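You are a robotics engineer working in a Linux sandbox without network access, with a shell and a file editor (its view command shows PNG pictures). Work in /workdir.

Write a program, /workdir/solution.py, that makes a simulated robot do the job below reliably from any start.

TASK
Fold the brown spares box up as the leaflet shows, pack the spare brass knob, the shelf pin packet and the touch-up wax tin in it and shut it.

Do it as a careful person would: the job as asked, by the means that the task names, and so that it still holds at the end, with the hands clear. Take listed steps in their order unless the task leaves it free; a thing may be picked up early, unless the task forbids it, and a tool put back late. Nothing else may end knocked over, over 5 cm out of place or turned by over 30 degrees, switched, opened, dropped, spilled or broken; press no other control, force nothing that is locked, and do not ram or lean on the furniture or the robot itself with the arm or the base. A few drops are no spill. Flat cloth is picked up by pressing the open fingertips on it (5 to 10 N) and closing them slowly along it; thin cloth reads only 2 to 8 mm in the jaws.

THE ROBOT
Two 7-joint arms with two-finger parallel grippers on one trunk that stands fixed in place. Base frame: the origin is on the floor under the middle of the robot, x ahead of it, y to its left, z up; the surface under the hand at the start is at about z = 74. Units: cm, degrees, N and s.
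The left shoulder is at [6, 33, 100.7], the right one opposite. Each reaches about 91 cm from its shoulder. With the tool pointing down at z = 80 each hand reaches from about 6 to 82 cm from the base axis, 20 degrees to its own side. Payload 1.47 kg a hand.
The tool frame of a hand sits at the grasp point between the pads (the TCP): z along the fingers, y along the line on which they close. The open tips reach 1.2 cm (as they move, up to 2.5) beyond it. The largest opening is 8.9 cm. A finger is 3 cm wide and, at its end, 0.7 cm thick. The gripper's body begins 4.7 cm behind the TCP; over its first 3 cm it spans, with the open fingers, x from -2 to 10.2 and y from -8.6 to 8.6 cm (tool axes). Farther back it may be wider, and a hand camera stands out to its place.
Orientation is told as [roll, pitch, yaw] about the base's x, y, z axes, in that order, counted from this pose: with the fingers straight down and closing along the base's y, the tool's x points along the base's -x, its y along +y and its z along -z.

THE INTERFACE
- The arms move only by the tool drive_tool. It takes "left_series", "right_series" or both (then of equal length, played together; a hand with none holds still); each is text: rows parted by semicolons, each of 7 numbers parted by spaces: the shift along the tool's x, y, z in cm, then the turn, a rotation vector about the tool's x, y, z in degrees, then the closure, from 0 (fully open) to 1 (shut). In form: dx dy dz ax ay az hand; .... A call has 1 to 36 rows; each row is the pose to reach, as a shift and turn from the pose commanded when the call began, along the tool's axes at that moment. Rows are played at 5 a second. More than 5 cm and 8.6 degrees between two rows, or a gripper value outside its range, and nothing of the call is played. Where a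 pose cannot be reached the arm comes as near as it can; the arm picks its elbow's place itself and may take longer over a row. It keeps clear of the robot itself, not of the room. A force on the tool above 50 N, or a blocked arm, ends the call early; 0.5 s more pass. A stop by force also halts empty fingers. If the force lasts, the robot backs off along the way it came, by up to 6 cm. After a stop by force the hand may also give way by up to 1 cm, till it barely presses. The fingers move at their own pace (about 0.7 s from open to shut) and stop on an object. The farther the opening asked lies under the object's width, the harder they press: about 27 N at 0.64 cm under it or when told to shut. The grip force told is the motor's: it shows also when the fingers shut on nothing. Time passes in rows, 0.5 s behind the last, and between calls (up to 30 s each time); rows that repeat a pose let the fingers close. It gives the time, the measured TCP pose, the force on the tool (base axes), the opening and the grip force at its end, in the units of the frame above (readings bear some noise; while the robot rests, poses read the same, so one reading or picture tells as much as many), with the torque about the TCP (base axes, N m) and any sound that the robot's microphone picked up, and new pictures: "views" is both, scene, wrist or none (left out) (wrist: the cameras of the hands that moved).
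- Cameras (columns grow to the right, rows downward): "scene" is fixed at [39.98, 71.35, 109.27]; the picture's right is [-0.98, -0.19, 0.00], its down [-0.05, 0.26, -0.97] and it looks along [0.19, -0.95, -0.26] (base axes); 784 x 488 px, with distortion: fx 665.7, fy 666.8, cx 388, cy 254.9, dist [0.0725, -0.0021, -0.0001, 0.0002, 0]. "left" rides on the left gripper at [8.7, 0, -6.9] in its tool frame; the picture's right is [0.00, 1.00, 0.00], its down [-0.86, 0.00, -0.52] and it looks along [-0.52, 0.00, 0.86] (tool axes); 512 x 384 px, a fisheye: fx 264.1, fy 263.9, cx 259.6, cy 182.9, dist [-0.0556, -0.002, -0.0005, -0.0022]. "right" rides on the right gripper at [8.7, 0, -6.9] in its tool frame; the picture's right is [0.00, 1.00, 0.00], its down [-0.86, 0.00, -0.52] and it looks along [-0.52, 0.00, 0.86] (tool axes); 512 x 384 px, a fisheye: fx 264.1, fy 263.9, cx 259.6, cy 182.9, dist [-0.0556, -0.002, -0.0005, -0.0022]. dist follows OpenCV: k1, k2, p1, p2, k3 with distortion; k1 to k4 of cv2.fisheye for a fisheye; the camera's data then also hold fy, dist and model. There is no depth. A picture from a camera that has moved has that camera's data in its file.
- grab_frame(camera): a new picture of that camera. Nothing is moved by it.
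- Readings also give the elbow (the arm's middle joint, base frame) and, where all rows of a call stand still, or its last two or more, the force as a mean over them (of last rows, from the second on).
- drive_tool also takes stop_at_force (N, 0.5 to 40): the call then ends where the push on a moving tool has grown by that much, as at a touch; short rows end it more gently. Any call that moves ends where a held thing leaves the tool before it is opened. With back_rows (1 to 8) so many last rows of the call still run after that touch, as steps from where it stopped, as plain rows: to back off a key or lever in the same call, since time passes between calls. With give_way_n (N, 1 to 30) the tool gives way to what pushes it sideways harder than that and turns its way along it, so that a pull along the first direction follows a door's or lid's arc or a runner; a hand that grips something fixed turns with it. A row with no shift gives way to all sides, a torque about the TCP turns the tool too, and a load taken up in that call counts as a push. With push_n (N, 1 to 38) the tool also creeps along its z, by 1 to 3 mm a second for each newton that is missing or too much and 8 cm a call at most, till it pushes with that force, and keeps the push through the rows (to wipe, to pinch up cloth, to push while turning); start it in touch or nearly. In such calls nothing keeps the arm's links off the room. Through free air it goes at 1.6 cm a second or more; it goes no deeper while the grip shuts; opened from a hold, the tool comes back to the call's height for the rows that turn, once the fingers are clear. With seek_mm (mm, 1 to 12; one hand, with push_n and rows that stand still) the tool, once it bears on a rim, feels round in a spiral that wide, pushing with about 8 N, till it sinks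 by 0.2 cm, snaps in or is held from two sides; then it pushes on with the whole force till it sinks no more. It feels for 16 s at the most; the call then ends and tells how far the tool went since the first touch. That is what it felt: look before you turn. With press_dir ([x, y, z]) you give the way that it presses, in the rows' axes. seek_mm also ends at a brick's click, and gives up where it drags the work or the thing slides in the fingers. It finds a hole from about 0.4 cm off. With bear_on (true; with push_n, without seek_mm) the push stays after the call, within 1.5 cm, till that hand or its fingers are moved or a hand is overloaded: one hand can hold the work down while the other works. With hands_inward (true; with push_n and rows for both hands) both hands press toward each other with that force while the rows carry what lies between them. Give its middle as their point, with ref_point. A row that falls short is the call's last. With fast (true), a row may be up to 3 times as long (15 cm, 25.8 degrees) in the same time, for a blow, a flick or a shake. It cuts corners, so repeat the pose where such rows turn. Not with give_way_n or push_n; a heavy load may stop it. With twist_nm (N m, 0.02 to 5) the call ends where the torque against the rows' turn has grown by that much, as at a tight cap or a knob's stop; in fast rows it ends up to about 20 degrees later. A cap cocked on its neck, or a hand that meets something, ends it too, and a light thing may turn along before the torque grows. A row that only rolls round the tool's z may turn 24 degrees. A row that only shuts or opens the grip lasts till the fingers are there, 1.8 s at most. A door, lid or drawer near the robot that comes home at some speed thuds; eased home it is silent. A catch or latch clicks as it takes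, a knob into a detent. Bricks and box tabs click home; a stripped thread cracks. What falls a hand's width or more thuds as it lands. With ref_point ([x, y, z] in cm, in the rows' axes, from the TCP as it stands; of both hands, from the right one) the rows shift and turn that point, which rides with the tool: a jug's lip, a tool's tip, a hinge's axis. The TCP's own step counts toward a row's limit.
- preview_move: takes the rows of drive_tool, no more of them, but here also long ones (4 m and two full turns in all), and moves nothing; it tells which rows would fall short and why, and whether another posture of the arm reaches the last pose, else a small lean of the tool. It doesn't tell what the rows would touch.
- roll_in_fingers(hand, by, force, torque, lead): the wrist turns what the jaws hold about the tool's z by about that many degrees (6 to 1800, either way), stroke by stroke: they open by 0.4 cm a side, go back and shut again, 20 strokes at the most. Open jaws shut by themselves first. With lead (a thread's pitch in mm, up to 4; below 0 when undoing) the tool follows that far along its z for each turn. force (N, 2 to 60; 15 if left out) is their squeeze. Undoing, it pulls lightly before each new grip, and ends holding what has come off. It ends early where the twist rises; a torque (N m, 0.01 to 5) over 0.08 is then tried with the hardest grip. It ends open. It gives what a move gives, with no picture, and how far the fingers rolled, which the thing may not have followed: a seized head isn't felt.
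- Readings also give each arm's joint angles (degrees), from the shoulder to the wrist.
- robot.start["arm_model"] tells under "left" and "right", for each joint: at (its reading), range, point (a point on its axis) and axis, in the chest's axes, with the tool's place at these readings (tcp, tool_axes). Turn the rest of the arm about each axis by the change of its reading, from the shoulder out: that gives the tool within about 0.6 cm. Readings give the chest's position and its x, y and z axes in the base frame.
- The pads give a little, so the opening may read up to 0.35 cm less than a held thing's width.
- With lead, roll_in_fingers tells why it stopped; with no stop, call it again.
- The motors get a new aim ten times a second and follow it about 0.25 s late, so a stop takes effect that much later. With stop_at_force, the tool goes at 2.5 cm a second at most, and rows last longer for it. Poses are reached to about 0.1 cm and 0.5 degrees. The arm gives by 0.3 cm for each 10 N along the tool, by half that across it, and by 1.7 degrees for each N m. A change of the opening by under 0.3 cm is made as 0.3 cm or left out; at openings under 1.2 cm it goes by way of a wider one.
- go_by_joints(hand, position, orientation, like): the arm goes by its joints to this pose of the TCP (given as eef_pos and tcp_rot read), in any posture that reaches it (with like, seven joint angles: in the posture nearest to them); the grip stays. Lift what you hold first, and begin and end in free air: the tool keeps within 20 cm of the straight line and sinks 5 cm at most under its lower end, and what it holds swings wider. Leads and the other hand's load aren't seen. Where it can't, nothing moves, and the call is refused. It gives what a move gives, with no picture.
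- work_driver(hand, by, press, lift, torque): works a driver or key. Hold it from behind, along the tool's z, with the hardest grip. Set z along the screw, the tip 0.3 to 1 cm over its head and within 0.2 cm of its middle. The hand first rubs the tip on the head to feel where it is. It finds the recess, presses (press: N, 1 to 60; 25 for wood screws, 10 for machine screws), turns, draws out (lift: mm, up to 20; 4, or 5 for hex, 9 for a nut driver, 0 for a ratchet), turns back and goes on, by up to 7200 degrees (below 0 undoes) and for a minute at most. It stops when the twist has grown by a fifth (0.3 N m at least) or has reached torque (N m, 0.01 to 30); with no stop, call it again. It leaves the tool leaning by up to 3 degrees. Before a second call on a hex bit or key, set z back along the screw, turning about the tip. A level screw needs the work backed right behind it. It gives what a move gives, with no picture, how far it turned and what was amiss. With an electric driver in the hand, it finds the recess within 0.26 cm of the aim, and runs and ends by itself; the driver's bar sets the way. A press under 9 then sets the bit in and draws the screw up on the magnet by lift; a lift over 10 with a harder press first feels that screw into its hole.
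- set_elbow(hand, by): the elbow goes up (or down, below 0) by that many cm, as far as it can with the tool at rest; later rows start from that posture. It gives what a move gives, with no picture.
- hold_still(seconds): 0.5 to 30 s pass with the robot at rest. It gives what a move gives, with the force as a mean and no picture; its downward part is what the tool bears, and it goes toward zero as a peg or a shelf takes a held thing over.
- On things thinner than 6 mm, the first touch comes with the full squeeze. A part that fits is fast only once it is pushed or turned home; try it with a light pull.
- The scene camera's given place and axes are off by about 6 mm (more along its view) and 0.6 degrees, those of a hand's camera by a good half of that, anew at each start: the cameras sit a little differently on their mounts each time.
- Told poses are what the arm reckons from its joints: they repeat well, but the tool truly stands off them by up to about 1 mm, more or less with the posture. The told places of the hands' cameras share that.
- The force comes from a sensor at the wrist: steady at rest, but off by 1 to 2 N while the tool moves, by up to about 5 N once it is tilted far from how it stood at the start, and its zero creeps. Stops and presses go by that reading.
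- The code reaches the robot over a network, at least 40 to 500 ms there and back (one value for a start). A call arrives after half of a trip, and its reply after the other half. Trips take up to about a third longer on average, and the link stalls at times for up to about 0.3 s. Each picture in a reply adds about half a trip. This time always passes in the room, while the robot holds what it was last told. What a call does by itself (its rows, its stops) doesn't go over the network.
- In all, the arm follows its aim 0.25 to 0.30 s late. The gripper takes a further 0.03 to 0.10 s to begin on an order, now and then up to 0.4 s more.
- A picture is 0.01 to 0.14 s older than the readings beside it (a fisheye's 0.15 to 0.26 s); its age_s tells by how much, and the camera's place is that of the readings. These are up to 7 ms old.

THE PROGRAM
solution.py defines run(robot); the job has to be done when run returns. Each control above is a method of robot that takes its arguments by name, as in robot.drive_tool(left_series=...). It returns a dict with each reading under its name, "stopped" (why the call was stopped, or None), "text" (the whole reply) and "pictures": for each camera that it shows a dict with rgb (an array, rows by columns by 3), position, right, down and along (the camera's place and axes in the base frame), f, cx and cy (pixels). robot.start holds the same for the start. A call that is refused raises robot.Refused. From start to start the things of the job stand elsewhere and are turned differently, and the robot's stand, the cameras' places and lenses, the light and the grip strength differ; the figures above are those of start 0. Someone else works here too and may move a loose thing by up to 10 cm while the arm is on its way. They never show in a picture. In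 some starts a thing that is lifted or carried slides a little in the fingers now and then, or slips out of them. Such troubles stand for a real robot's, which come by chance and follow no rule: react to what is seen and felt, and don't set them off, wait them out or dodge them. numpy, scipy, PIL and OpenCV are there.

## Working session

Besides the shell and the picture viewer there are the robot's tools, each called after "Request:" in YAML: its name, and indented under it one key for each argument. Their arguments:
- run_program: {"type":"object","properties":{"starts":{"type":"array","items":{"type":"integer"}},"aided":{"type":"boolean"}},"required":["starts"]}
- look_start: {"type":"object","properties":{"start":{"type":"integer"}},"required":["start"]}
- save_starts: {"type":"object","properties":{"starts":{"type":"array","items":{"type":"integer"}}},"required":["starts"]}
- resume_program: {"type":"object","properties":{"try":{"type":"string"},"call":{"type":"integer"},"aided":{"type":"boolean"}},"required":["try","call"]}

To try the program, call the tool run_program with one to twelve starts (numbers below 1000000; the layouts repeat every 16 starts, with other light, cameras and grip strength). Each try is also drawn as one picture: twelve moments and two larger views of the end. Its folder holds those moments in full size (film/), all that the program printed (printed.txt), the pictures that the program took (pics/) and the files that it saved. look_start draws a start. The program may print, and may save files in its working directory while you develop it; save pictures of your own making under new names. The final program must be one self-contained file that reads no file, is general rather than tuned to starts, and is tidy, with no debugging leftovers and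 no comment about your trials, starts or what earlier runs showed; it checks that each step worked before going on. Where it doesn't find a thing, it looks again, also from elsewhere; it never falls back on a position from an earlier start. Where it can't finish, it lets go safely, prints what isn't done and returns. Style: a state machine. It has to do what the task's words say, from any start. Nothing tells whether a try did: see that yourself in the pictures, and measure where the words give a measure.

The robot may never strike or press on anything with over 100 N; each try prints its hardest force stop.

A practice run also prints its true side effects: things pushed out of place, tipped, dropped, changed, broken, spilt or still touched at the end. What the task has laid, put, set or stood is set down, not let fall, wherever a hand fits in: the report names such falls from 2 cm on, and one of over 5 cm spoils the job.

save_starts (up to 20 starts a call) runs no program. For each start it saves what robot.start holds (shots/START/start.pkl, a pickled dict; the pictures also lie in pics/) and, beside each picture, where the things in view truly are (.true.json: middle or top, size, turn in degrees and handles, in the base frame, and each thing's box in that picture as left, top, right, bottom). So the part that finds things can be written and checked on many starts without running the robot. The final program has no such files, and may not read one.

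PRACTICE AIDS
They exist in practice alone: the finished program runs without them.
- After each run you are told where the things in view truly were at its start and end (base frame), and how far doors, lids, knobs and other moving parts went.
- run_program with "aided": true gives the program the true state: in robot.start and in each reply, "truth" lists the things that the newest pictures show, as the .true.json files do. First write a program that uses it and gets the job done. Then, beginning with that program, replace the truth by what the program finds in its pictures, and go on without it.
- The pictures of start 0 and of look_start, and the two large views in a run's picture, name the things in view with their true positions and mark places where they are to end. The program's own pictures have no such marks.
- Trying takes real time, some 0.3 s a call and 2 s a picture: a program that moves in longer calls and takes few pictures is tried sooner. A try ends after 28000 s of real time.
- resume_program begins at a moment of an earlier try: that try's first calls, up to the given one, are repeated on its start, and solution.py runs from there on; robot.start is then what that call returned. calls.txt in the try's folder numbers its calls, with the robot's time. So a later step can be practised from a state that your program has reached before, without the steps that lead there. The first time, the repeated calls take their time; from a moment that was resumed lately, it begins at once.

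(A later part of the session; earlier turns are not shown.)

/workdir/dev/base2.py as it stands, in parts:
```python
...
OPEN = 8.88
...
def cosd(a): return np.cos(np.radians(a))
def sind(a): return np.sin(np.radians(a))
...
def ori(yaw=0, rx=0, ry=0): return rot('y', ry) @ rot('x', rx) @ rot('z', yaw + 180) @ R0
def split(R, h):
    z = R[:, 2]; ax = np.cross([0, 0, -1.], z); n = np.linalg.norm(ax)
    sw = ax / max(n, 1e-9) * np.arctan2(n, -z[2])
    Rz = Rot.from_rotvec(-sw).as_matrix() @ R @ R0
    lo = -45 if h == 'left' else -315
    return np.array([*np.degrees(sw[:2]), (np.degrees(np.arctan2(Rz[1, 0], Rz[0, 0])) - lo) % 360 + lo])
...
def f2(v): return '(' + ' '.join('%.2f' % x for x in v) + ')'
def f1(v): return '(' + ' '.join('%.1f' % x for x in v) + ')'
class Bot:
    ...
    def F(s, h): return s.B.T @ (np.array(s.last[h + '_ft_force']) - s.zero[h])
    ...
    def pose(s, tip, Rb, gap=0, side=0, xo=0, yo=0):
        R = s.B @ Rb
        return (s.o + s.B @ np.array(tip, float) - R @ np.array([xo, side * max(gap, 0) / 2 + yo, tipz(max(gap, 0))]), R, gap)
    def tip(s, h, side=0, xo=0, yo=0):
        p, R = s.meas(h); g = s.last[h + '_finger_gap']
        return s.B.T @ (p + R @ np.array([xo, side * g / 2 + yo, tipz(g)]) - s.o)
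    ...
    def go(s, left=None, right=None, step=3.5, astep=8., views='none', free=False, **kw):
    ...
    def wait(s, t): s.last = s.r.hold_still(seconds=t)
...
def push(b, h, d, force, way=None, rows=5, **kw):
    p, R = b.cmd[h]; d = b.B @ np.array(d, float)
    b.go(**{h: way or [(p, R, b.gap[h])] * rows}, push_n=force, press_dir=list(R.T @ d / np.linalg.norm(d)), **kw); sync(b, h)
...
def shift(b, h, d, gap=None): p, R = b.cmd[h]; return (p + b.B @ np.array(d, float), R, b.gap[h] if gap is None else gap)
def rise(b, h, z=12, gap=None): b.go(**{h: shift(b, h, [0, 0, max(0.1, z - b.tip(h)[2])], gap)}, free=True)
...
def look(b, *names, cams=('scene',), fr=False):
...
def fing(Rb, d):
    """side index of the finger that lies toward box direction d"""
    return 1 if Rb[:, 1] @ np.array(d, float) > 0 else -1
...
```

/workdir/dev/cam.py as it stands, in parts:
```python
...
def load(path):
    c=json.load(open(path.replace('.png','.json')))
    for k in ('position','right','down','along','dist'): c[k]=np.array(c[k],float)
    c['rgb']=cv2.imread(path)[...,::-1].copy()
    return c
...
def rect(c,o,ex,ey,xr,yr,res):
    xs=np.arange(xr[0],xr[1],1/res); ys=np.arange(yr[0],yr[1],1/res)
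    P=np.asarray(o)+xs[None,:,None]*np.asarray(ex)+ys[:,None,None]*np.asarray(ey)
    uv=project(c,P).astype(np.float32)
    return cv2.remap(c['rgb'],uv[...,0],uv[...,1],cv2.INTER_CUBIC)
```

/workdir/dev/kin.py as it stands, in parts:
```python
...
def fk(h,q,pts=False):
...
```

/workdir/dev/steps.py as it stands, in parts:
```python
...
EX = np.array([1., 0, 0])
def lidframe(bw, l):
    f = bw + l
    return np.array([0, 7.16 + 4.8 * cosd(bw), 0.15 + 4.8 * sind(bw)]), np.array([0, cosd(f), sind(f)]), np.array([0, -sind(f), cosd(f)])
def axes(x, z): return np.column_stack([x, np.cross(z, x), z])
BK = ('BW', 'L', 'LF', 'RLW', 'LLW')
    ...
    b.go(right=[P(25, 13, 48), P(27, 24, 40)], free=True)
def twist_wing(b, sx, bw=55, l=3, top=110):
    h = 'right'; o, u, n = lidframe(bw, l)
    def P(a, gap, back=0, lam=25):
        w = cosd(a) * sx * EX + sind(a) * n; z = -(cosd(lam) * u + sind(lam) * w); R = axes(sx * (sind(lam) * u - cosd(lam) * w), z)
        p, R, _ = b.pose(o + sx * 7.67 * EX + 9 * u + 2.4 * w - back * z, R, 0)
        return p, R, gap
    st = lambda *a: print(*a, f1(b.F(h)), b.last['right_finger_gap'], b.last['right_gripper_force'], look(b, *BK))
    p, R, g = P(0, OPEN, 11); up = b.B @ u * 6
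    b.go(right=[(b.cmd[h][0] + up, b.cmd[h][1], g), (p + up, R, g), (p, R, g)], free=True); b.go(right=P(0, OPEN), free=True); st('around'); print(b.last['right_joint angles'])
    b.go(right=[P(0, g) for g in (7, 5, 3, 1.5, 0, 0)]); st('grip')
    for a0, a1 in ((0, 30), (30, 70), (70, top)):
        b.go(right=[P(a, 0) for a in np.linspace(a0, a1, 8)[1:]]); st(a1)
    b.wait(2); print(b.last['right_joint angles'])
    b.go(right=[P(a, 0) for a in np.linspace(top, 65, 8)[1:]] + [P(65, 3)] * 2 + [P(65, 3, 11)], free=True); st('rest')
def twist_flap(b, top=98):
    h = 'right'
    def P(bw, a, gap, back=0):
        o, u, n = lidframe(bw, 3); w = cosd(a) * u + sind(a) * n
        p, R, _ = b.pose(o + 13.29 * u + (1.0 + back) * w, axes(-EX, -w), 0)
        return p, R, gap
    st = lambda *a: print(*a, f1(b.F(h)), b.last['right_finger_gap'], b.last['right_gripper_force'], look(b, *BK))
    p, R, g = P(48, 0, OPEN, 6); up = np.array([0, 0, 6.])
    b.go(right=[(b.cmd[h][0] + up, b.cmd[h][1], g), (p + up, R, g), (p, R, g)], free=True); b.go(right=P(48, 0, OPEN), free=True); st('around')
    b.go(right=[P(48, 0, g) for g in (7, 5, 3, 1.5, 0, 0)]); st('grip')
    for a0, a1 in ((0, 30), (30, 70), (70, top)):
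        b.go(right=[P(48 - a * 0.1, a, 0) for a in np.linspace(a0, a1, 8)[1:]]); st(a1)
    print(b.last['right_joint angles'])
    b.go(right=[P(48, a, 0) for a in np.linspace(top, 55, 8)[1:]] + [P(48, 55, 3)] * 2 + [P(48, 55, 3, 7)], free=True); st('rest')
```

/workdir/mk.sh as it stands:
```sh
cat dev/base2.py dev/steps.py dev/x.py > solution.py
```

Request:
resume_program:
  try: "032_start8"
  call: 245
  aided: true

```text
start 8: the program ran to its end; ended at 379 s after 45 calls; force stops 0; side effects: spares box is still touched; picture: runs/033_start8/film.png
truly, at the start (base frame, cm): brown spares box middle [48.3, -14.8, 74.1], turned 169.0 degrees; spare brass knob middle [55.2, 18.6, 75.8], turned 115.0 degrees; brown spares box inside top [48.2, -14.9, 74.3], turned 169.0 degrees; shelf pin packet middle [48.1, 15.3, 75.3], turned 121.0 degrees; touch-up wax tin middle [41.1, 12.0, 75.3], turned 115.0 degrees; brown spares box right side middle [37.9, -12.7, 74.1], turned to -0.0 degrees (shut 90.0, open 0.0); brown spares box front wall middle [50.2, -5.4, 74.1], turned to -0.0 degrees (shut 90.0, open 0.0); spares dish middle [48.1, 15.3, 74.7], turned 115.0 degrees; brown spares box back wall middle [46.4, -24.1, 74.1], turned to -0.0 degrees (shut 90.0, open 0.0); brown spares box right front ear middle [39.9, -3.1, 74.1], turned to -0.0 degrees (shut 90.0, open 0.0); brown spares box right back ear middle [36.0, -22.0, 74.1], turned to 0.0 degrees (shut 90.0, open 0.0); brown spares box wall top middle [50.7, -2.7, 74.1], turned to -0.0 degrees (shut 90.0, open 0.0); brown spares box left side middle [58.6, -16.8, 74.1], turned to -0.0 degrees (shut 90.0, open 0.0); brown spares box inner wall middle [51.2, 0.0, 74.1],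 turned to 0.0 degrees (shut 90.0, open 0.0); brown spares box left front ear middle [60.5, -7.3, 74.1], turned to -0.0 degrees (shut 90.0, open 0.0); brown spares box left back ear middle [56.7, -26.2, 74.1], turned to 0.0 degrees (shut 90.0, open 0.0)
truly, at the end (base frame, cm): brown spares box middle [47.7, -14.2, 74.1], turned 167.0 degrees; brown spares box inside top [47.6, -14.3, 74.3], turned 167.0 degrees; shelf pin packet middle [48.1, 15.3, 75.3], turned 121.0 degrees; touch-up wax tin middle [41.1, 12.0, 75.3], turned 115.0 degrees; brown spares box inner wall middle [49.1, -7.9, 76.6], turned to 89.3 degrees (shut 90.0, open 0.0); brown spares box front wall middle [49.2, -7.2, 76.6], turned to 89.4 degrees (shut 90.0, open 0.0); brown spares box wall top middle [49.2, -7.5, 79.0], turned to 89.9 degrees (shut 90.0, open 0.0); brown spares box left front ear middle [54.3, -8.6, 76.6], turned to 89.6 degrees (shut 90.0, open 0.0); brown spares box right side middle [39.7, -12.4, 76.6], turned to 89.2 degrees (shut 90.0, open 0.0); brown spares box left side middle [55.7, -15.9, 76.6], turned to 89.2 degrees (shut 90.0, open 0.0); brown spares box lid flap middle [43.3, -33.7, 88.8], turned to 48.4 degrees (shut 90.0, open 0.0); brown spares box right back ear middle [40.8, -19.7, 76.6], turned to 88.8 degrees (shut 90.0, open 0.0); brown spares box left back ear middle [51.5, -22.1, 76.6], turned to 88.1 degrees (shut 90.0, open 0.0); brown spares box back wall middle [45.7, -22.9, 75.8], turned to 44.0 degrees (shut 90.0, open 0.0); brown spares box lid middle [44.3, -29.2, 82.2], turned to 0.5 degrees (shut 90.0, open 0.0); brown spares box left lid wing middle [52.9, -30.2, 83.5], turned to 60.9 degrees (shut 90.0, open 0.0)
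truly, parts that move: brown spares box right side turns from 90 (shut) to 0 (open) degrees: -0 at the start, -0 to 89.3 on the way, 89.2 at the end; brown spares box front wall turns from 90 (shut) to 0 (open) degrees: -0 at the start, -0 to 89.4 on the way, 89.4 at the end; brown spares box back wall turns from 90 (shut) to 0 (open) degrees: -0 at the start, -0 to 90.5 on the way, 44 at the end; brown spares box right front ear turns from 90 (shut) to 0 (open) degrees: -0 at the start, -0 to 89.6 on the way, 89.6 at the end; brown spares box right back ear turns from 90 (shut) to 0 (open) degrees: 0 at the start, 0 to 88.9 on the way, 88.8 at the end; brown spares box wall top turns from 90 (shut) to 0 (open) degrees: -0 at the start, -0 to 89.9 on the way, 89.9 at the end; brown spares box left side turns from 90 (shut) to 0 (open) degrees: -0 at the start, -0 to 89.3 on the way, 89.2 at the end; brown spares box inner wall turns from 90 (shut) to 0 (open) degrees: 0 at the start, 0 to 89.3 on the way, 89.3 at the end
BW=44 FW=89 IW=89 LBE=88 LF=1 LFE=90 LS=89 RBE=89 RFE=90 RS=89 WT=90 box=[47.6, -14.1, 74.1] 168.0 0
around (0.0 0.0 0.0) 8.89 0.1 BW=44 LLW=0 box=[47.6, -14.1, 74.1] 168.0 0
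[115.6, -56.4, -112.4, 96.2, -12.2, 79.2, 8.6]
grip (-0.1 0.7 0.7) 0.28 24.9 BW=52 LLW=0 box=[47.6, -14.1, 74.1] 168.0 0
30 (-1.4 1.3 0.4) 0.32 24.8 LF=1 LLW=30 box=[47.6, -14.1, 74.1] 168.0 0
70 (-1.3 1.8 1.5) 0.32 24.8 L=0 LF=1 LLW=70 box=[47.6, -14.1, 74.1] 168.0 0
110 (-1.5 1.4 -0.1) 0.32 25.0 L=1 LF=1 LLW=110 box=[47.6, -14.1, 74.1] 168.0 0
[89.7, -54.4, -82.7, 135.1, -57.8, 54.2, -54.2]
rest (0.0 0.0 0.0) 3.01 0.0 BW=43 LLW=61 box=[47.6, -14.1, 74.1] 167.0 0
  >> ['right hand out of reach, approached as far as the arm can: row 1 (row 1: joint 2, 4 at its end (1 is at the shoulder); short by 1.9 cm and 0.0 degrees)']
OFF right [-5.27 -4.65  7.4 ] (0.0 0.0 0.5)
around (0.0 0.0 0.0) 8.86 0.1 BW=43 RLW=0 box=[47.6, -14.1, 74.1] 167.0 0
[3.4, -115.6, -64.6, 181.0, -39.5, 78.9, 28.2]
  >> ['right hand out of reach, approached as far as the arm can: row 1 (row 1: joint 2, 4 at its end (1 is at the shoulder); short by 3.0 cm and 0.0 degrees)']
grip (-0.3 -0.1 -0.1) 8.22 0.1 BW=43 RLW=0 box=[47.6, -14.1, 74.1] 167.0 0
30 (-0.4 0.3 0.3) 0.0 21.7 BW=43 RLW=0 box=[47.6, -14.1, 74.1] 167.0 0
70 (-0.5 -0.0 0.9) 0.0 21.4 BW=43 RLW=0 box=[47.6, -14.1, 74.1] 167.0 0
110 (-0.5 0.8 2.3) 0.0 22.1 BW=43 LF=1 box=[47.6, -14.1, 74.1] 167.0 0
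[26.0, -38.7, -29.2, 148.4, -2.9, 71.7, 123.1]
OFF right [-4.98 -4.59  7.18] (-0.2 0.4 1.2)
rest (0.0 0.0 0.0) 3.01 0.0 BW=43 L=0 box=[47.6, -14.1, 74.1] 167.0 0
around (0.0 0.0 0.0) 8.89 0.0 L=0 LF=1 box=[47.7, -14.1, 74.1] 167.0 0
grip (1.1 0.1 -0.2) 0.32 25.0 L=0 LF=0 box=[47.7, -14.1, 74.1] 167.0 0
30 (-1.0 1.0 1.6) 0.28 24.7 L=3 LF=29 box=[47.7, -14.1, 74.1] 168.0 0
70 (-3.0 0.7 0.7) 0.32 24.9 L=3 LF=70 LLW=61 box=[47.7, -14.1, 74.1] 167.0 0
98 (1.8 2.3 1.5) 0.28 24.2 L=2 LF=97 LLW=61 box=[47.7, -14.2, 74.1] 167.0 0
[143.9, -24.6, -114.9, 122.8, -51.8, 94.3, 66.7]
rest (0.0 0.0 0.0) 3.01 0.0 BW=44 LF=48 box=[47.7, -14.2, 74.1] 167.0 0
BW=44 FW=89 IW=89 L=0 LBE=88 LF=48 LFE=90 LLW=61 LS=89 RBE=89 RFE=90 RS=89 WT=90 box=[47.7, -14.2, 74.1] 167.0 0
```

```bash
cd /workdir
cat > dev/t.py <<'E'
exec(open('/workdir/dev/kin.py').read().split("if __name__")[0])
for j4 in (0,20,40,60,90,120,140,150,160,170,181):
    P=fk('right',[0,30,0,j4,0,60,0],1)[2]; print(j4, round(np.linalg.norm(P[5]-P[0]),1),end=' | ')
E
python3 dev/t.py; grep -n "" runs/033_start8/calls.txt | sed -n 246,266p | cut -d: -f2
```

```text
0 63.6 | 20 64.9 | 40 64.2 | 60 61.5 | 90 54.2 | 120 43.1 | 140 34.2 | 150 29.3 | 160 24.2 | 170 19.1 | 181 13.4 | 246 320.2 s grab_frame
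247 324.1 s drive_tool
248 325.6 s drive_tool
249 325.6 s grab_frame
250 328.3 s drive_tool
251 328.4 s grab_frame
252 331.3 s drive_tool
253 331.4 s grab_frame
254 333.4 s drive_tool
255 333.5 s grab_frame
256 335.6 s drive_tool
257 335.7 s grab_frame
258 338.4 s hold_still
259 342.1 s drive_tool
260 342.2 s grab_frame
261 346.1 s drive_tool
262 347.0 s drive_tool
263 347.1 s grab_frame
264 347.9 s drive_tool
265 348.0 s grab_frame
266 350.1 s drive_tool
```

```bash
cd /workdir && python3 - <<'E'
s=open('dev/steps.py').read()
i=s.index('def twist_wing'); j=s.index('def twist_flap')
s=s[:i]+'''def twist_wing(b, sx, bw=57, top=105, lean=17):
    h = 'right'; o, u, n = lidframe(bw, 3)
    def P(a, gap, back=0, lam=lean):
        w = cosd(a) * sx * EX + sind(a) * n; z = -(cosd(lam) * u + sind(lam) * w); R = axes(sx * (sind(lam) * u - cosd(lam) * w), z)
        p, R, _ = b.pose(o + sx * 7.67 * EX + (9.4 + back) * u + 2.4 * w, R, 0)
        return p, R, gap
    st = lambda *a: print(*a, f1(b.F(h)), b.last['right_finger_gap'], b.last['right_gripper_force'], look(b, *BK))
    b.go(right=[P(0, OPEN, 9, 0), P(0, OPEN, 3)], free=True); b.go(right=P(0, OPEN), free=True); st('around'); print(b.last['right_joint angles'])
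    b.go(right=[P(0, g) for g in (7, 5, 3, 1.5, 0, 0)] + [P(a, 0) for a in np.linspace(0, top, 22)[1:]]); st(top)
    print(b.last['right_joint angles'])
    b.go(right=[P(a, 0) for a in np.linspace(top, 55, 8)[1:]] + [P(55, 3)] * 2 + [P(55, 3, 4), P(40, 3, 10, 0)], free=True); st('rest')
'''+s[j:]
s=s.replace("""p, R, g = P(48, 0, OPEN, 6); up = np.array([0, 0, 6.])
    b.go(right=[(b.cmd[h][0] + up, b.cmd[h][1], g), (p + up, R, g), (p, R, g)], free=True)""","b.go(right=P(55, 0, OPEN, 5), free=True)")
open('dev/steps.py','w').write(s)
E
cat > dev/x.py <<'E'
def run(robot):
    b = Bot(robot); print(look(b, fr=True)); b.gap={'left':7,'right':3}
    twist_wing(b,1); twist_flap(b); print(look(b,cams=('scene','left','right')))
E
sh mk.sh
```

```text
(no output)
```

Request:
resume_program:
  try: "033_start8"
  call: 260
  aided: true

```text
start 8: the program ran to its end; ended at 374 s after 24 calls; force stops 0; side effects: spares box is still touched; picture: runs/034_start8/film.png
truly, at the start (base frame, cm): brown spares box middle [48.3, -14.8, 74.1], turned 169.0 degrees; spare brass knob middle [55.2, 18.6, 75.8], turned 115.0 degrees; brown spares box inside top [48.2, -14.9, 74.3], turned 169.0 degrees; shelf pin packet middle [48.1, 15.3, 75.3], turned 121.0 degrees; touch-up wax tin middle [41.1, 12.0, 75.3], turned 115.0 degrees; brown spares box right side middle [37.9, -12.7, 74.1], turned to -0.0 degrees (shut 90.0, open 0.0); brown spares box front wall middle [50.2, -5.4, 74.1], turned to -0.0 degrees (shut 90.0, open 0.0); spares dish middle [48.1, 15.3, 74.7], turned 115.0 degrees; brown spares box back wall middle [46.4, -24.1, 74.1], turned to -0.0 degrees (shut 90.0, open 0.0); brown spares box right front ear middle [39.9,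 -3.1, 74.1], turned to -0.0 degrees (shut 90.0, open 0.0); brown spares box right back ear middle [36.0, -22.0, 74.1], turned to 0.0 degrees (shut 90.0, open 0.0); brown spares box wall top middle [50.7, -2.7, 74.1], turned to -0.0 degrees (shut 90.0, open 0.0); brown spares box left side middle [58.6, -16.8, 74.1], turned to -0.0 degrees (shut 90.0, open 0.0); brown spares box inner wall middle [51.2, 0.0, 74.1], turned to 0.0 degrees (shut 90.0, open 0.0); brown spares box left front ear middle [60.5, -7.3, 74.1], turned to -0.0 degrees (shut 90.0, open 0.0); brown spares box left back ear middle [56.7, -26.2, 74.1], turned to 0.0 degrees (shut 90.0, open 0.0)
truly, at the end (base frame, cm): brown spares box middle [47.6, -14.2, 74.1], turned 167.0 degrees; brown spares box inside top [47.6, -14.4, 74.3], turned 167.0 degrees; shelf pin packet middle [48.1, 15.3, 75.3], turned 121.0 degrees; touch-up wax tin middle [41.1, 12.0, 75.3], turned 115.0 degrees; brown spares box inner wall middle [49.1, -7.9, 76.6], turned to 89.3 degrees (shut 90.0, open 0.0); brown spares box front wall middle [49.2, -7.2, 76.6], turned to 89.4 degrees (shut 90.0, open 0.0); brown spares box wall top middle [49.2, -7.5, 79.0], turned to 89.9 degrees (shut 90.0, open 0.0); brown spares box left front ear middle [54.3, -8.7, 76.6], turned to 89.6 degrees (shut 90.0, open 0.0); brown spares box right side middle [39.7, -12.4, 76.6], turned to 89.2 degrees (shut 90.0, open 0.0); brown spares box left side middle [55.6, -16.0, 76.6], turned to 89.2 degrees (shut 90.0, open 0.0); brown spares box lid flap middle [43.2, -33.7, 88.8], turned to 48.3 degrees (shut 90.0, open 0.0); brown spares box right back ear middle [40.8, -19.7, 76.6], turned to 88.8 degrees (shut 90.0, open 0.0); brown spares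 box left back ear middle [51.4, -22.2, 76.6], turned to 88.1 degrees (shut 90.0, open 0.0); brown spares box back wall middle [45.6, -22.9, 75.8], turned to 44.1 degrees (shut 90.0, open 0.0); brown spares box lid middle [44.2, -29.2, 82.2], turned to 0.6 degrees (shut 90.0, open 0.0); brown spares box left lid wing middle [52.8, -30.2, 83.5], turned to 60.8 degrees (shut 90.0, open 0.0)
truly, parts that move: brown spares box right side turns from 90 (shut) to 0 (open) degrees: -0 at the start, -0 to 89.3 on the way, 89.2 at the end; brown spares box front wall turns from 90 (shut) to 0 (open) degrees: -0 at the start, -0 to 89.4 on the way, 89.4 at the end; brown spares box back wall turns from 90 (shut) to 0 (open) degrees: -0 at the start, -0 to 56.7 on the way, 44.1 at the end; brown spares box right front ear turns from 90 (shut) to 0 (open) degrees: -0 at the start, -0 to 89.6 on the way, 89.6 at the end; brown spares box right back ear turns from 90 (shut) to 0 (open) degrees: 0 at the start, 0 to 88.9 on the way, 88.8 at the end; brown spares box wall top turns from 90 (shut) to 0 (open) degrees: -0 at the start, -0 to 89.9 on the way, 89.9 at the end; brown spares box left side turns from 90 (shut) to 0 (open) degrees: -0 at the start, -0 to 89.3 on the way, 89.2 at the end; brown spares box inner wall turns from 90 (shut) to 0 (open) degrees: 0 at the start, 0 to 89.3 on the way, 89.3 at the end
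BW=43 IW=89 L=0 LBE=88 LF=1 LFE=90 LLW=61 LS=89 RBE=89 RFE=90 RS=89 WT=90 box=[47.6, -14.1, 74.1] 167.0 0
around (0.0 0.0 0.0) 8.93 0.7 BW=44 L=0 LF=1 RLW=0 box=[47.6, -14.1, 74.1] 167.0 0
[29.0, -66.8, -56.7, 180.6, -41.6, 34.0, 37.1]
105 (-5.9 -5.3 -4.6) 0.32 25.1 BW=57 L=3 LF=1 LLW=61 RLW=104 box=[47.6, -14.2, 74.1] 167.0 0
[40.0, -26.5, -33.8, 152.5, 0.1, 49.1, 125.6]
rest (0.0 0.0 0.0) 3.01 0.1 BW=43 L=0 LF=1 RLW=52 box=[47.6, -14.2, 74.1] 167.0 0
around (0.0 0.0 0.0) 8.89 0.0 BW=43 L=0 LF=1 RLW=52 box=[47.6, -14.2, 74.1] 167.0 0
grip (-2.0 -0.5 0.2) 0.32 25.0 BW=50 L=0 LF=1 LLW=61 RLW=52 box=[47.6, -14.2, 74.1] 167.0 0
30 (-2.6 -0.1 0.8) 0.28 25.4 BW=46 L=2 LF=29 LLW=61 RLW=52 box=[47.6, -14.2, 74.1] 167.0 0
70 (0.7 -0.4 0.8) 0.28 24.3 BW=42 L=3 LF=69 LLW=61 RLW=52 box=[47.6, -14.2, 74.1] 167.0 0
98 (-3.0 1.5 1.3) 0.32 25.0 L=2 LF=97 LLW=61 RLW=52 box=[47.6, -14.2, 74.1] 167.0 0
[83.8, 22.4, -64.2, 126.9, -21.7, 71.4, 41.8]
rest (0.0 0.0 0.0) 3.01 0.0 BW=44 L=1 LF=48 LLW=61 RLW=52 box=[47.6, -14.2, 74.1] 167.0 0
BW=44 FW=89 IW=89 L=1 LBE=88 LF=48 LFE=90 LLW=61 LS=89 RBE=89 RLW=52 RS=89 WT=90 box=[47.6, -14.2, 74.1] 167.0 0
```

```bash
cd /workdir
tail -1 runs/034_start8/calls.txt
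cat > dev/t.py <<'E'
import sys; sys.path.insert(0,'dev'); from cam import *
tiles=[]
for s in (8,12):
    T={t['name']:t for t in json.load(open(f'shots/{s}/pics/000_right.true.json'))['things']}
    b=T['brown spares box']; a=np.radians(b['yaw']); ex=np.array([np.cos(a),np.sin(a),0]); ey=np.array([-ex[1],ex[0],0])
    c=load(f'shots/{s}/pics/000_right.png'); res=20
    im=rect(c,[*b['centre'][:2],74.3],ey,ex,(-19,31),(-15,15),res).astype(float)
    im=np.clip((im-im.mean((0,1)))*2.5+140,0,255).astype(np.uint8).copy()
    for y in range(-18,31,2): cv2.putText(im,str(y),(int((y+19)*res)-6,12),0,0.35,(0,0,255)); cv2.line(im,(int((y+19)*res),14),(int((y+19)*res),24),(0,0,255))
    for x in range(-14,15,2): cv2.putText(im,str(x),(0,int((x+15)*res)+4),0,0.35,(0,0,255)); cv2.line(im,(22,int((x+15)*res)),(32,int((x+15)*res)),(0,0,255))
    tiles.append(im)
    if s==8:
        for k,t in T.items():
            if k.startswith('brown'): print(k[17:], t.get('size'), np.round([(np.array(t.get('centre',t.get('top')))-b['centre'])@e for e in (ex,ey)],1))
cv2.imwrite('v/a.png',tiles[0][...,::-1])
E
python3 dev/t.py
```

```text
284 373.9 s grab_frame
 [16.3, 14.3, 0.3] [0. 0.]
inside [13.6, 10.6] [0.1 0.1]
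right side None [10.6 -0.1]
front wall None [-0.1 -9.6]
back wall None [0.1 9.5]
right front ear None [10.5 -9.9]
right back ear None [10.7  9.4]
wall top None [ -0.  -12.3]
left side None [-10.5  -0. ]
inner wall None [ -0.  -15.1]
left front ear None [-10.5  -9.7]
left back ear None [-10.4   9.6]
```

View /workdir/v/a.png

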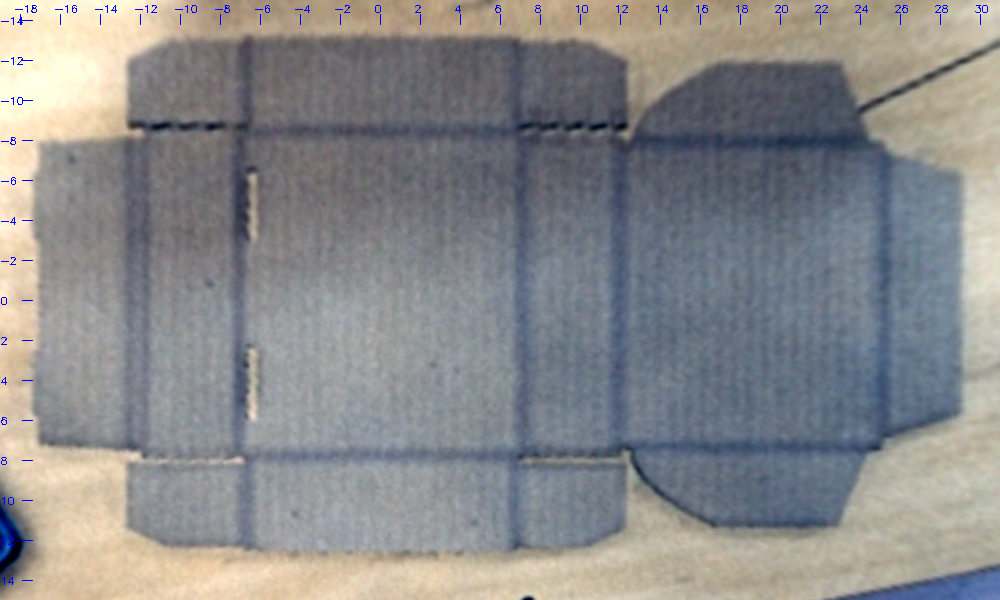

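```bash
cd /workdir
cat >> dev/steps.py <<'E'
def lid_hand(b, bw, l, s, lam, gap=OPEN, off=0, depth=2.5, xo=-1.5):
    """right hand: near finger's tip on the lid's back, far finger beside the far wing"""
    o, u, n = lidframe(bw, l); mu = np.degrees(np.arcsin(depth / (gap + 0.2)))
    R = axes(np.array([0, cosd(lam), -sind(lam)]), cosd(mu) * np.array([0, -sind(lam), -cosd(lam)]) + sind(mu) * EX); f = fing(R, EX)
    return b.pose(o + s * u - (0.15 + off) * n - 2.2 * EX, R, gap, f, xo=xo, yo=0.2 * f)
def wing_hand(b, al, x, s=8.5, d=2.0):
    o, u, n = lidframe(90, 90 - al)
    return b.pose(o + s * u + d * n + x * EX, ori(0, 25, 12), 0, xo=-1.5)
def close_wings(b):
    st = lambda *a: print(*a, f1(b.F('left')), f1(b.F('right')), b.last['right_gripper_force'], look(b, *BK, 'RBE', 'LBE'))
    rise(b, 'left', 12, 0); R = ori(0, 28); f = fing(R, [0, 1, 0])
    b.go(left=[b.pose([-2, -10, 12], R, 0), b.pose([-2, -8.5, 4.5], R, 0, yo=0.53 * f)], free=True); b.go(left=b.pose([-2, -7.4, 4.5], R, 0, yo=0.53 * f), step=0.4)
    b.go(right=[lid_hand(b, 55, 0, 24, 35, off=3), lid_hand(b, 42, 0, 18, 50, off=3), lid_hand(b, 42, 0, 11.8, 50, off=2)], free=True); st('behind'); print(b.last['right_joint angles'])
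    b.go(right=[lid_hand(b, 45 + 45 * t, 11 * t, 11.8 - 0.9 * t, 50) for t in np.linspace(0, 1, 8)], step=1.2); st('upright')
    b.go(right=[lid_hand(b, 90, l, s, min(50, 90 - l)) for l, s in zip(np.linspace(11, 44, 8), np.linspace(10.9, 10, 8))], step=0.8); st('over')
    b.go(left=b.pose([-2, -9.5, 4.5], R, 0), step=0.5); st('let go')
    b.go(left=[b.pose([10, -12, 8], R, 0), wing_hand(b, 46, 12)], free=True); st('beside')
    b.go(left=[wing_hand(b, 46, x) for x in np.linspace(11, 7.55, 8)], right=[lid_hand(b, 90, 44, 10, 46, g) for g in np.linspace(OPEN, 5.7, 8)]); st('tucked')
    for a0, a1 in ((46, 36), (36, 25)):
        A = np.linspace(a0, a1, 7)[1:]
        b.go(left=[wing_hand(b, a, 7.55) for a in A], right=[lid_hand(b, 90, 90 - a, 10, a, 5.7) for a in A]); st(a1)
    b.go(left=wing_hand(b, 25, 11), right=lid_hand(b, 90, 65, 10, 25), step=1); st('released')
E
cat > dev/x.py <<'E'
def run(robot):
    b = Bot(robot); print(look(b, fr=True)); b.gap={'left':7,'right':3}
    close_wings(b)
    b.go(right=lid_hand(b,90,65,10,25,off=1),step=0.3); print(look(b,*BK)); b.wait(5); print(look(b,*BK,cams=('scene','left','right')))
E
sh mk.sh
```

```text
(no output)
```

Request:
resume_program:
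  try: "034_start8"
  call: 284
  aided: true

```text
start 8: the program ran to its end; ended at 415 s after 28 calls; force stops 0; side effects: none; picture: runs/035_start8/film.png
truly, at the start (base frame, cm): brown spares box middle [48.3, -14.8, 74.1], turned 169.0 degrees; spare brass knob middle [55.2, 18.6, 75.8], turned 115.0 degrees; brown spares box inside top [48.2, -14.9, 74.3], turned 169.0 degrees; shelf pin packet middle [48.1, 15.3, 75.3], turned 121.0 degrees; touch-up wax tin middle [41.1, 12.0, 75.3], turned 115.0 degrees; brown spares box right side middle [37.9, -12.7, 74.1], turned to -0.0 degrees (shut 90.0, open 0.0); brown spares box front wall middle [50.2, -5.4, 74.1], turned to -0.0 degrees (shut 90.0, open 0.0); spares dish middle [48.1, 15.3, 74.7], turned 115.0 degrees; brown spares box back wall middle [46.4, -24.1, 74.1], turned to -0.0 degrees (shut 90.0, open 0.0); brown spares box right front ear middle [39.9, -3.1, 74.1], turned to -0.0 degrees (shut 90.0, open 0.0); brown spares box right back ear middle [36.0, -22.0, 74.1], turned to 0.0 degrees (shut 90.0, open 0.0); brown spares box wall top middle [50.7, -2.7, 74.1], turned to -0.0 degrees (shut 90.0, open 0.0); brown spares box left side middle [58.6, -16.8, 74.1], turned to -0.0 degrees (shut 90.0, open 0.0); brown spares box inner wall middle [51.2, 0.0, 74.1], turned to 0.0 degrees (shut 90.0, open 0.0); brown spares box left front ear middle [60.5, -7.3, 74.1], turned to -0.0 degrees (shut 90.0, open 0.0); brown spares box left back ear middle [56.7, -26.2, 74.1], turned to 0.0 degrees (shut 90.0, open 0.0)
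truly, at the end (base frame, cm): brown spares box middle [48.6, -12.9, 74.1], turned 168.0 degrees; spare brass knob middle [55.2, 18.6, 75.8], turned 115.0 degrees; shelf pin packet middle [48.1, 15.3, 75.3], turned 121.0 degrees; touch-up wax tin middle [41.1, 12.0, 75.3], turned 115.0 degrees; brown spares box left lid wing middle [56.2, -14.6, 80.9], turned to 87.0 degrees (shut 90.0, open 0.0); brown spares box right lid wing middle [40.9, -11.5, 80.9], turned to 87.0 degrees (shut 90.0, open 0.0); brown spares box lid middle [48.3, -14.2, 82.3], turned to 59.6 degrees (shut 90.0, open 0.0); brown spares box left side middle [56.6, -14.5, 76.6], turned to 89.2 degrees (shut 90.0, open 0.0); brown spares box right side middle [40.5, -11.2, 76.6], turned to 89.2 degrees (shut 90.0, open 0.0); brown spares box lid flap middle [49.8, -6.7, 85.0], turned to 48.2 degrees (shut 90.0, open 0.0); brown spares box back wall middle [47.1, -19.9, 76.6], turned to 90.5 degrees (shut 90.0, open 0.0); brown spares box wall top middle [49.9, -6.2, 79.0], turned to 89.9 degrees (shut 90.0, open 0.0); brown spares box inner wall middle [49.9, -6.5, 76.6], turned to 89.3 degrees (shut 90.0, open 0.0); brown spares box front wall middle [50.0, -5.8, 76.6], turned to 89.4 degrees (shut 90.0, open 0.0); spares box leaflet middle [75.6, -30.3, 87.3], turned -92.0 degrees; spares dish middle [48.1, 15.3, 74.7], turned 115.0 degrees
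truly, parts that move: brown spares box right side turns from 90 (shut) to 0 (open) degrees: -0 at the start, -0 to 89.3 on the way, 89.2 at the end; brown spares box front wall turns from 90 (shut) to 0 (open) degrees: -0 at the start, -0 to 89.4 on the way, 89.4 at the end; brown spares box back wall turns from 90 (shut) to 0 (open) degrees: -0 at the start, -0 to 90.5 on the way, 90.5 at the end; brown spares box right front ear turns from 90 (shut) to 0 (open) degrees: -0 at the start, -0 to 89.6 on the way, 89.6 at the end; brown spares box right back ear turns from 90 (shut) to 0 (open) degrees: 0 at the start, 0 to 90.1 on the way, 90 at the end; brown spares box wall top turns from 90 (shut) to 0 (open) degrees: -0 at the start, -0 to 89.9 on the way, 89.9 at the end; brown spares box left side turns from 90 (shut) to 0 (open) degrees: -0 at the start, -0 to 89.2 on the way, 89.2 at the end; brown spares box inner wall turns from 90 (shut) to 0 (open) degrees: 0 at the start, 0 to 89.3 on the way, 89.3 at the end
BW=44 FW=89 IW=89 L=1 LBE=88 LF=48 LFE=90 LLW=61 LS=89 RBE=89 RS=89 WT=90 box=[47.6, -14.2, 74.1] 167.0 0
OFF left [-0.2   0.42 -1.65] (0.0 0.0 0.0)
behind (-0.0 0.1 -0.2) (0.0 0.0 0.0) 0.1 BW=43 L=0 LBE=88 LF=48 LLW=61 RBE=89 RLW=52 box=[47.5, -14.2, 74.1] 167.0 0
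[96.4, -55.1, -113.7, 115.7, -3.7, 64.0, 80.2]
upright (-0.0 -0.4 -0.2) (0.0 0.4 0.2) 0.4 BW=90 L=10 LBE=90 LF=48 LLW=61 RBE=90 RLW=52 box=[47.6, -14.2, 74.2] 167.0 0
over (0.2 -1.0 -0.2) (0.0 0.8 0.8) 0.4 BW=90 L=43 LBE=90 LF=48 LLW=61 RBE=90 RLW=52 box=[47.5, -14.1, 74.2] 167.0 0
let go (0.1 0.1 -0.2) (-0.2 -0.0 1.3) 0.7 BW=90 L=42 LBE=90 LF=48 LLW=61 RBE=90 RLW=52 box=[47.5, -14.0, 74.1] 167.0 0
beside (0.0 0.0 0.0) (-0.0 0.2 0.8) 0.2 BW=90 L=41 LBE=90 LF=48 LLW=61 RBE=90 RLW=52 box=[47.6, -13.7, 74.1] 168.0 0
tucked (4.1 0.0 0.4) (-3.7 0.3 1.3) 2.5 BW=90 L=38 LBE=90 LF=48 LLW=88 RBE=90 RLW=92 box=[47.9, -12.8, 74.2] 169.0 0
36 (4.1 -0.3 1.0) (-3.5 -0.6 2.8) 1.9 BW=90 L=48 LBE=90 LF=48 LLW=90 RBE=90 RLW=94 box=[47.9, -12.8, 74.1] 169.0 0
25 (3.0 -0.2 0.2) (-3.1 0.3 2.6) 2.5 BW=90 L=60 LBE=90 LF=48 LLW=94 RBE=90 RLW=93 box=[48.0, -12.9, 74.1] 168.0 0
released (0.1 0.2 0.1) (-0.6 -0.5 2.9) 0.5 BW=90 L=60 LBE=90 LF=48 LLW=87 RLW=87 box=[48.6, -12.9, 74.1] 168.0 0
BW=90 L=60 LF=48 LLW=87 RLW=87 box=[48.6, -12.9, 74.1] 168.0 0
BW=90 L=60 LF=48 LLW=87 RLW=87 box=[48.6, -12.9, 74.1] 168.0 0
```

```bash
cd /workdir
cat >> dev/steps.py <<'E'
def tuck_flap(b, al=30):
    st = lambda *a: print(*a, f1(b.F('left')), f1(b.F('right')), b.last['left_gripper_force'], look(b, *BK, 'FW', 'RS', 'LS'))
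    R = ori(-90, -28); P = lambda y, z: b.pose([0, y, z], R, 7, xo=1.5)
    b.go(right=[shift(b, 'right', [0, 3, 5]), P(11, 12), P(9.5, 4.2)], free=True); b.go(right=P(7.2, 4.2), step=0.4); st('backed')
    def V(al, lf, off=0, lift=0):
        o, u, n = lidframe(90, 90 - al); w = cosd(lf) * u + sind(lf) * n; m = cosd(lf) * n - sind(lf) * u
        p1 = o + 10.3 * u - (0.15 + lift) * n; p2 = o + 13.29 * u + 2.4 * w - 0.15 * m
        c = p1 - p2; g = np.linalg.norm(c); z = np.cross(c / g, EX); R = axes(EX, z)
        return b.pose(p2 - off * z + 0.15 * z, R, g - 0.2, fing(R, -c), yo=0.1 * fing(R, -c))
    b.go(left=[shift(b, 'left', [0, -3, 8]), V(al, 45, 4, 1.5)], free=True); b.go(left=V(al, 45, 0.5, 1.5), free=True); st('over')
    b.go(left=[V(al - 4 * t, 45 + 62 * t, 0, 1.5 * (1 - t)) for t in np.linspace(0, 1, 12)], step=0.6); st('folded')
    b.go(left=[V(a, 107) for a in np.linspace(al - 4, 13, 10)], step=0.6); st('in')
    b.go(left=[V(13, 85), V(13, 85, 4)], step=1); st('free')
    R = ori(90, 0)
    b.go(left=b.pose([0, -5.8, 10.5], R, 0), free=True); b.go(left=b.pose([0, -5.8, 5.4], R, 0), step=0.6); st('down')
    push(b, 'left', [0, 0, -1], 15, rows=8); st('pressed', f2(b.tip('left')))
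    b.go(left=shift(b, 'left', [0, 0, 3]), step=1); st('left off')
    b.go(right=P(9.5, 4.2), step=0.5); st('right off')
E
cat > dev/x.py <<'E'
def run(robot):
    b = Bot(robot); print(look(b, fr=True)); b.gap={'left':0,'right':OPEN}
    tuck_flap(b); rise(b,'left',20); rise(b,'right',20); b.wait(30); print(look(b,cams=('scene','left','right')))
E
sh mk.sh; tail -1 runs/035_start8/calls.txt
```

```text
312 414.8 s grab_frame
```

Request:
resume_program:
  try: "035_start8"
  call: 312
  aided: true

```text
start 8: the program ran to its end; ended at 486 s after 30 calls; force stops 1, the hardest at 64 N; side effects: none; picture: runs/036_start8/film.png
truly, at the start (base frame, cm): brown spares box middle [48.3, -14.8, 74.1], turned 169.0 degrees; spare brass knob middle [55.2, 18.6, 75.8], turned 115.0 degrees; brown spares box inside top [48.2, -14.9, 74.3], turned 169.0 degrees; shelf pin packet middle [48.1, 15.3, 75.3], turned 121.0 degrees; touch-up wax tin middle [41.1, 12.0, 75.3], turned 115.0 degrees; brown spares box right side middle [37.9, -12.7, 74.1], turned to -0.0 degrees (shut 90.0, open 0.0); brown spares box front wall middle [50.2, -5.4, 74.1], turned to -0.0 degrees (shut 90.0, open 0.0); spares dish middle [48.1, 15.3, 74.7], turned 115.0 degrees; brown spares box back wall middle [46.4, -24.1, 74.1], turned to -0.0 degrees (shut 90.0, open 0.0); brown spares box right front ear middle [39.9, -3.1, 74.1], turned to -0.0 degrees (shut 90.0, open 0.0); brown spares box right back ear middle [36.0, -22.0, 74.1], turned to 0.0 degrees (shut 90.0, open 0.0); brown spares box wall top middle [50.7, -2.7, 74.1], turned to -0.0 degrees (shut 90.0, open 0.0); brown spares box left side middle [58.6, -16.8, 74.1], turned to -0.0 degrees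 (shut 90.0, open 0.0); brown spares box inner wall middle [51.2, 0.0, 74.1], turned to 0.0 degrees (shut 90.0, open 0.0); brown spares box left front ear middle [60.5, -7.3, 74.1], turned to -0.0 degrees (shut 90.0, open 0.0); brown spares box left back ear middle [56.7, -26.2, 74.1], turned to 0.0 degrees (shut 90.0, open 0.0)
truly, at the end (base frame, cm): brown spares box middle [51.7, -9.9, 74.1], turned 168.0 degrees; spare brass knob middle [55.2, 18.6, 75.8], turned 115.0 degrees; shelf pin packet middle [48.1, 15.3, 75.3], turned 121.0 degrees; touch-up wax tin middle [41.1, 12.0, 75.3], turned 115.0 degrees; brown spares box lid middle [51.5, -10.6, 79.3], turned to 89.6 degrees (shut 90.0, open 0.0); brown spares box back wall middle [50.2, -17.0, 76.6], turned to 87.5 degrees (shut 90.0, open 0.0); brown spares box wall top middle [53.1, -3.2, 79.0], turned to 89.9 degrees (shut 90.0, open 0.0); brown spares box lid flap middle [52.9, -4.0, 77.7], turned to 89.5 degrees (shut 90.0, open 0.0); brown spares box right lid wing middle [44.0, -8.6, 77.5], turned to 87.6 degrees (shut 90.0, open 0.0); brown spares box right side middle [43.7, -8.2, 76.6], turned to 89.2 degrees (shut 90.0, open 0.0); brown spares box left side middle [59.7, -11.5, 76.6], turned to 89.2 degrees (shut 90.0, open 0.0); spares dish middle [48.1, 15.3, 74.7], turned 115.0 degrees; spares box leaflet middle [75.6, -30.3, 87.3], turned -92.0 degrees
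truly, parts that move: brown spares box right side turns from 90 (shut) to 0 (open) degrees: -0 at the start, -0 to 89.2 on the way, 89.2 at the end; brown spares box front wall turns from 90 (shut) to 0 (open) degrees: -0 at the start, -0 to 89.4 on the way, 89.4 at the end; brown spares box back wall turns from 90 (shut) to 0 (open) degrees: -0 at the start, -0 to 90.5 on the way, 87.5 at the end; brown spares box right front ear turns from 90 (shut) to 0 (open) degrees: -0 at the start, -0 to -0 on the way, -0 at the end; brown spares box right back ear turns from 90 (shut) to 0 (open) degrees: 0 at the start, 0 to 90 on the way, 89.4 at the end; brown spares box wall top turns from 90 (shut) to 0 (open) degrees: -0 at the start, -0 to 89.9 on the way, 89.9 at the end; brown spares box left side turns from 90 (shut) to 0 (open) degrees: -0 at the start, -0 to 89.2 on the way, 89.2 at the end; brown spares box inner wall turns from 90 (shut) to 0 (open) degrees: 0 at the start, 0 to 89.3 on the way, 89.3 at the end
BW=90 IW=89 L=60 LBE=90 LF=48 LLW=87 LS=89 RBE=90 RLW=87 RS=89 box=[48.6, -12.9, 74.1] 168.0 0
backed (-0.0 0.1 0.1) (0.3 0.1 0.1) 21.8 BW=90 L=60 LLW=87 LS=89 RLW=87 RS=89 box=[48.6, -12.9, 74.1] 168.0 0
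over (0.0 0.0 0.0) (0.3 0.1 -0.3) 0.0 BW=90 L=60 LLW=87 LS=89 RLW=87 RS=89 box=[48.6, -12.9, 74.1] 168.0 0
folded (-1.1 -3.4 2.6) (0.7 3.0 -0.1) 1.9 BW=90 L=64 LLW=87 LS=89 RLW=87 RS=89 box=[48.6, -13.0, 74.1] 168.0 0
in (-0.7 -2.3 1.3) (0.6 2.9 -0.2) 1.8 BW=90 L=76 LLW=87 LS=89 RLW=87 RS=89 box=[48.6, -13.0, 74.1] 168.0 0
free (-0.4 0.4 -0.1) (0.0 -0.1 -0.1) 0.1 BW=90 L=77 LLW=87 LS=89 RLW=87 RS=89 box=[48.5, -12.8, 74.2] 168.0 0
down (0.7 -6.3 11.5) (-0.7 5.8 -9.6) 22.1 BW=88 L=87 LLW=88 LS=89 RLW=88 RS=89 box=[48.7, -13.0, 74.1] 168.0 0
pressed (-0.43 -5.71 5.76) (0.5 -7.3 13.0) (-0.8 6.9 -11.2) 22.4 BW=88 L=89 LLW=88 LS=89 RLW=88 RS=89 box=[48.7, -13.1, 74.1] 168.0 0
left off (-0.2 -3.6 0.1) (0.3 3.4 -0.5) 23.4 BW=88 L=89 LLW=88 LS=89 RLW=88 RS=89 box=[48.8, -12.8, 74.1] 168.0 0
right off (-16.3 -6.3 -4.1) (16.8 6.9 4.4) 23.0 BW=88 L=90 LLW=88 LS=89 RLW=88 RS=89 box=[51.7, -9.9, 74.1] 168.0 0
  >> ['left hand out of reach, approached as far as the arm can: row 2 (row 2: the arm would meet the other arm; short by 2.1 cm and 0.0 degrees)']
OFF left [-0.33  0.35 -8.72] (-2.6 -3.7 -1.0)
STOPPED stopped in row 5 (left hand): the force on the tool passed its limit at 64 N (the readings are from after the stop) (hand on the other arm); the commanded pose is now the measured one
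BW=88 IW=89 L=90 LBE=89 LF=90 LLW=88 LS=89 RBE=89 RLW=88 RS=89 WT=90 box=[51.7, -9.9, 74.1] 168.0 0
```

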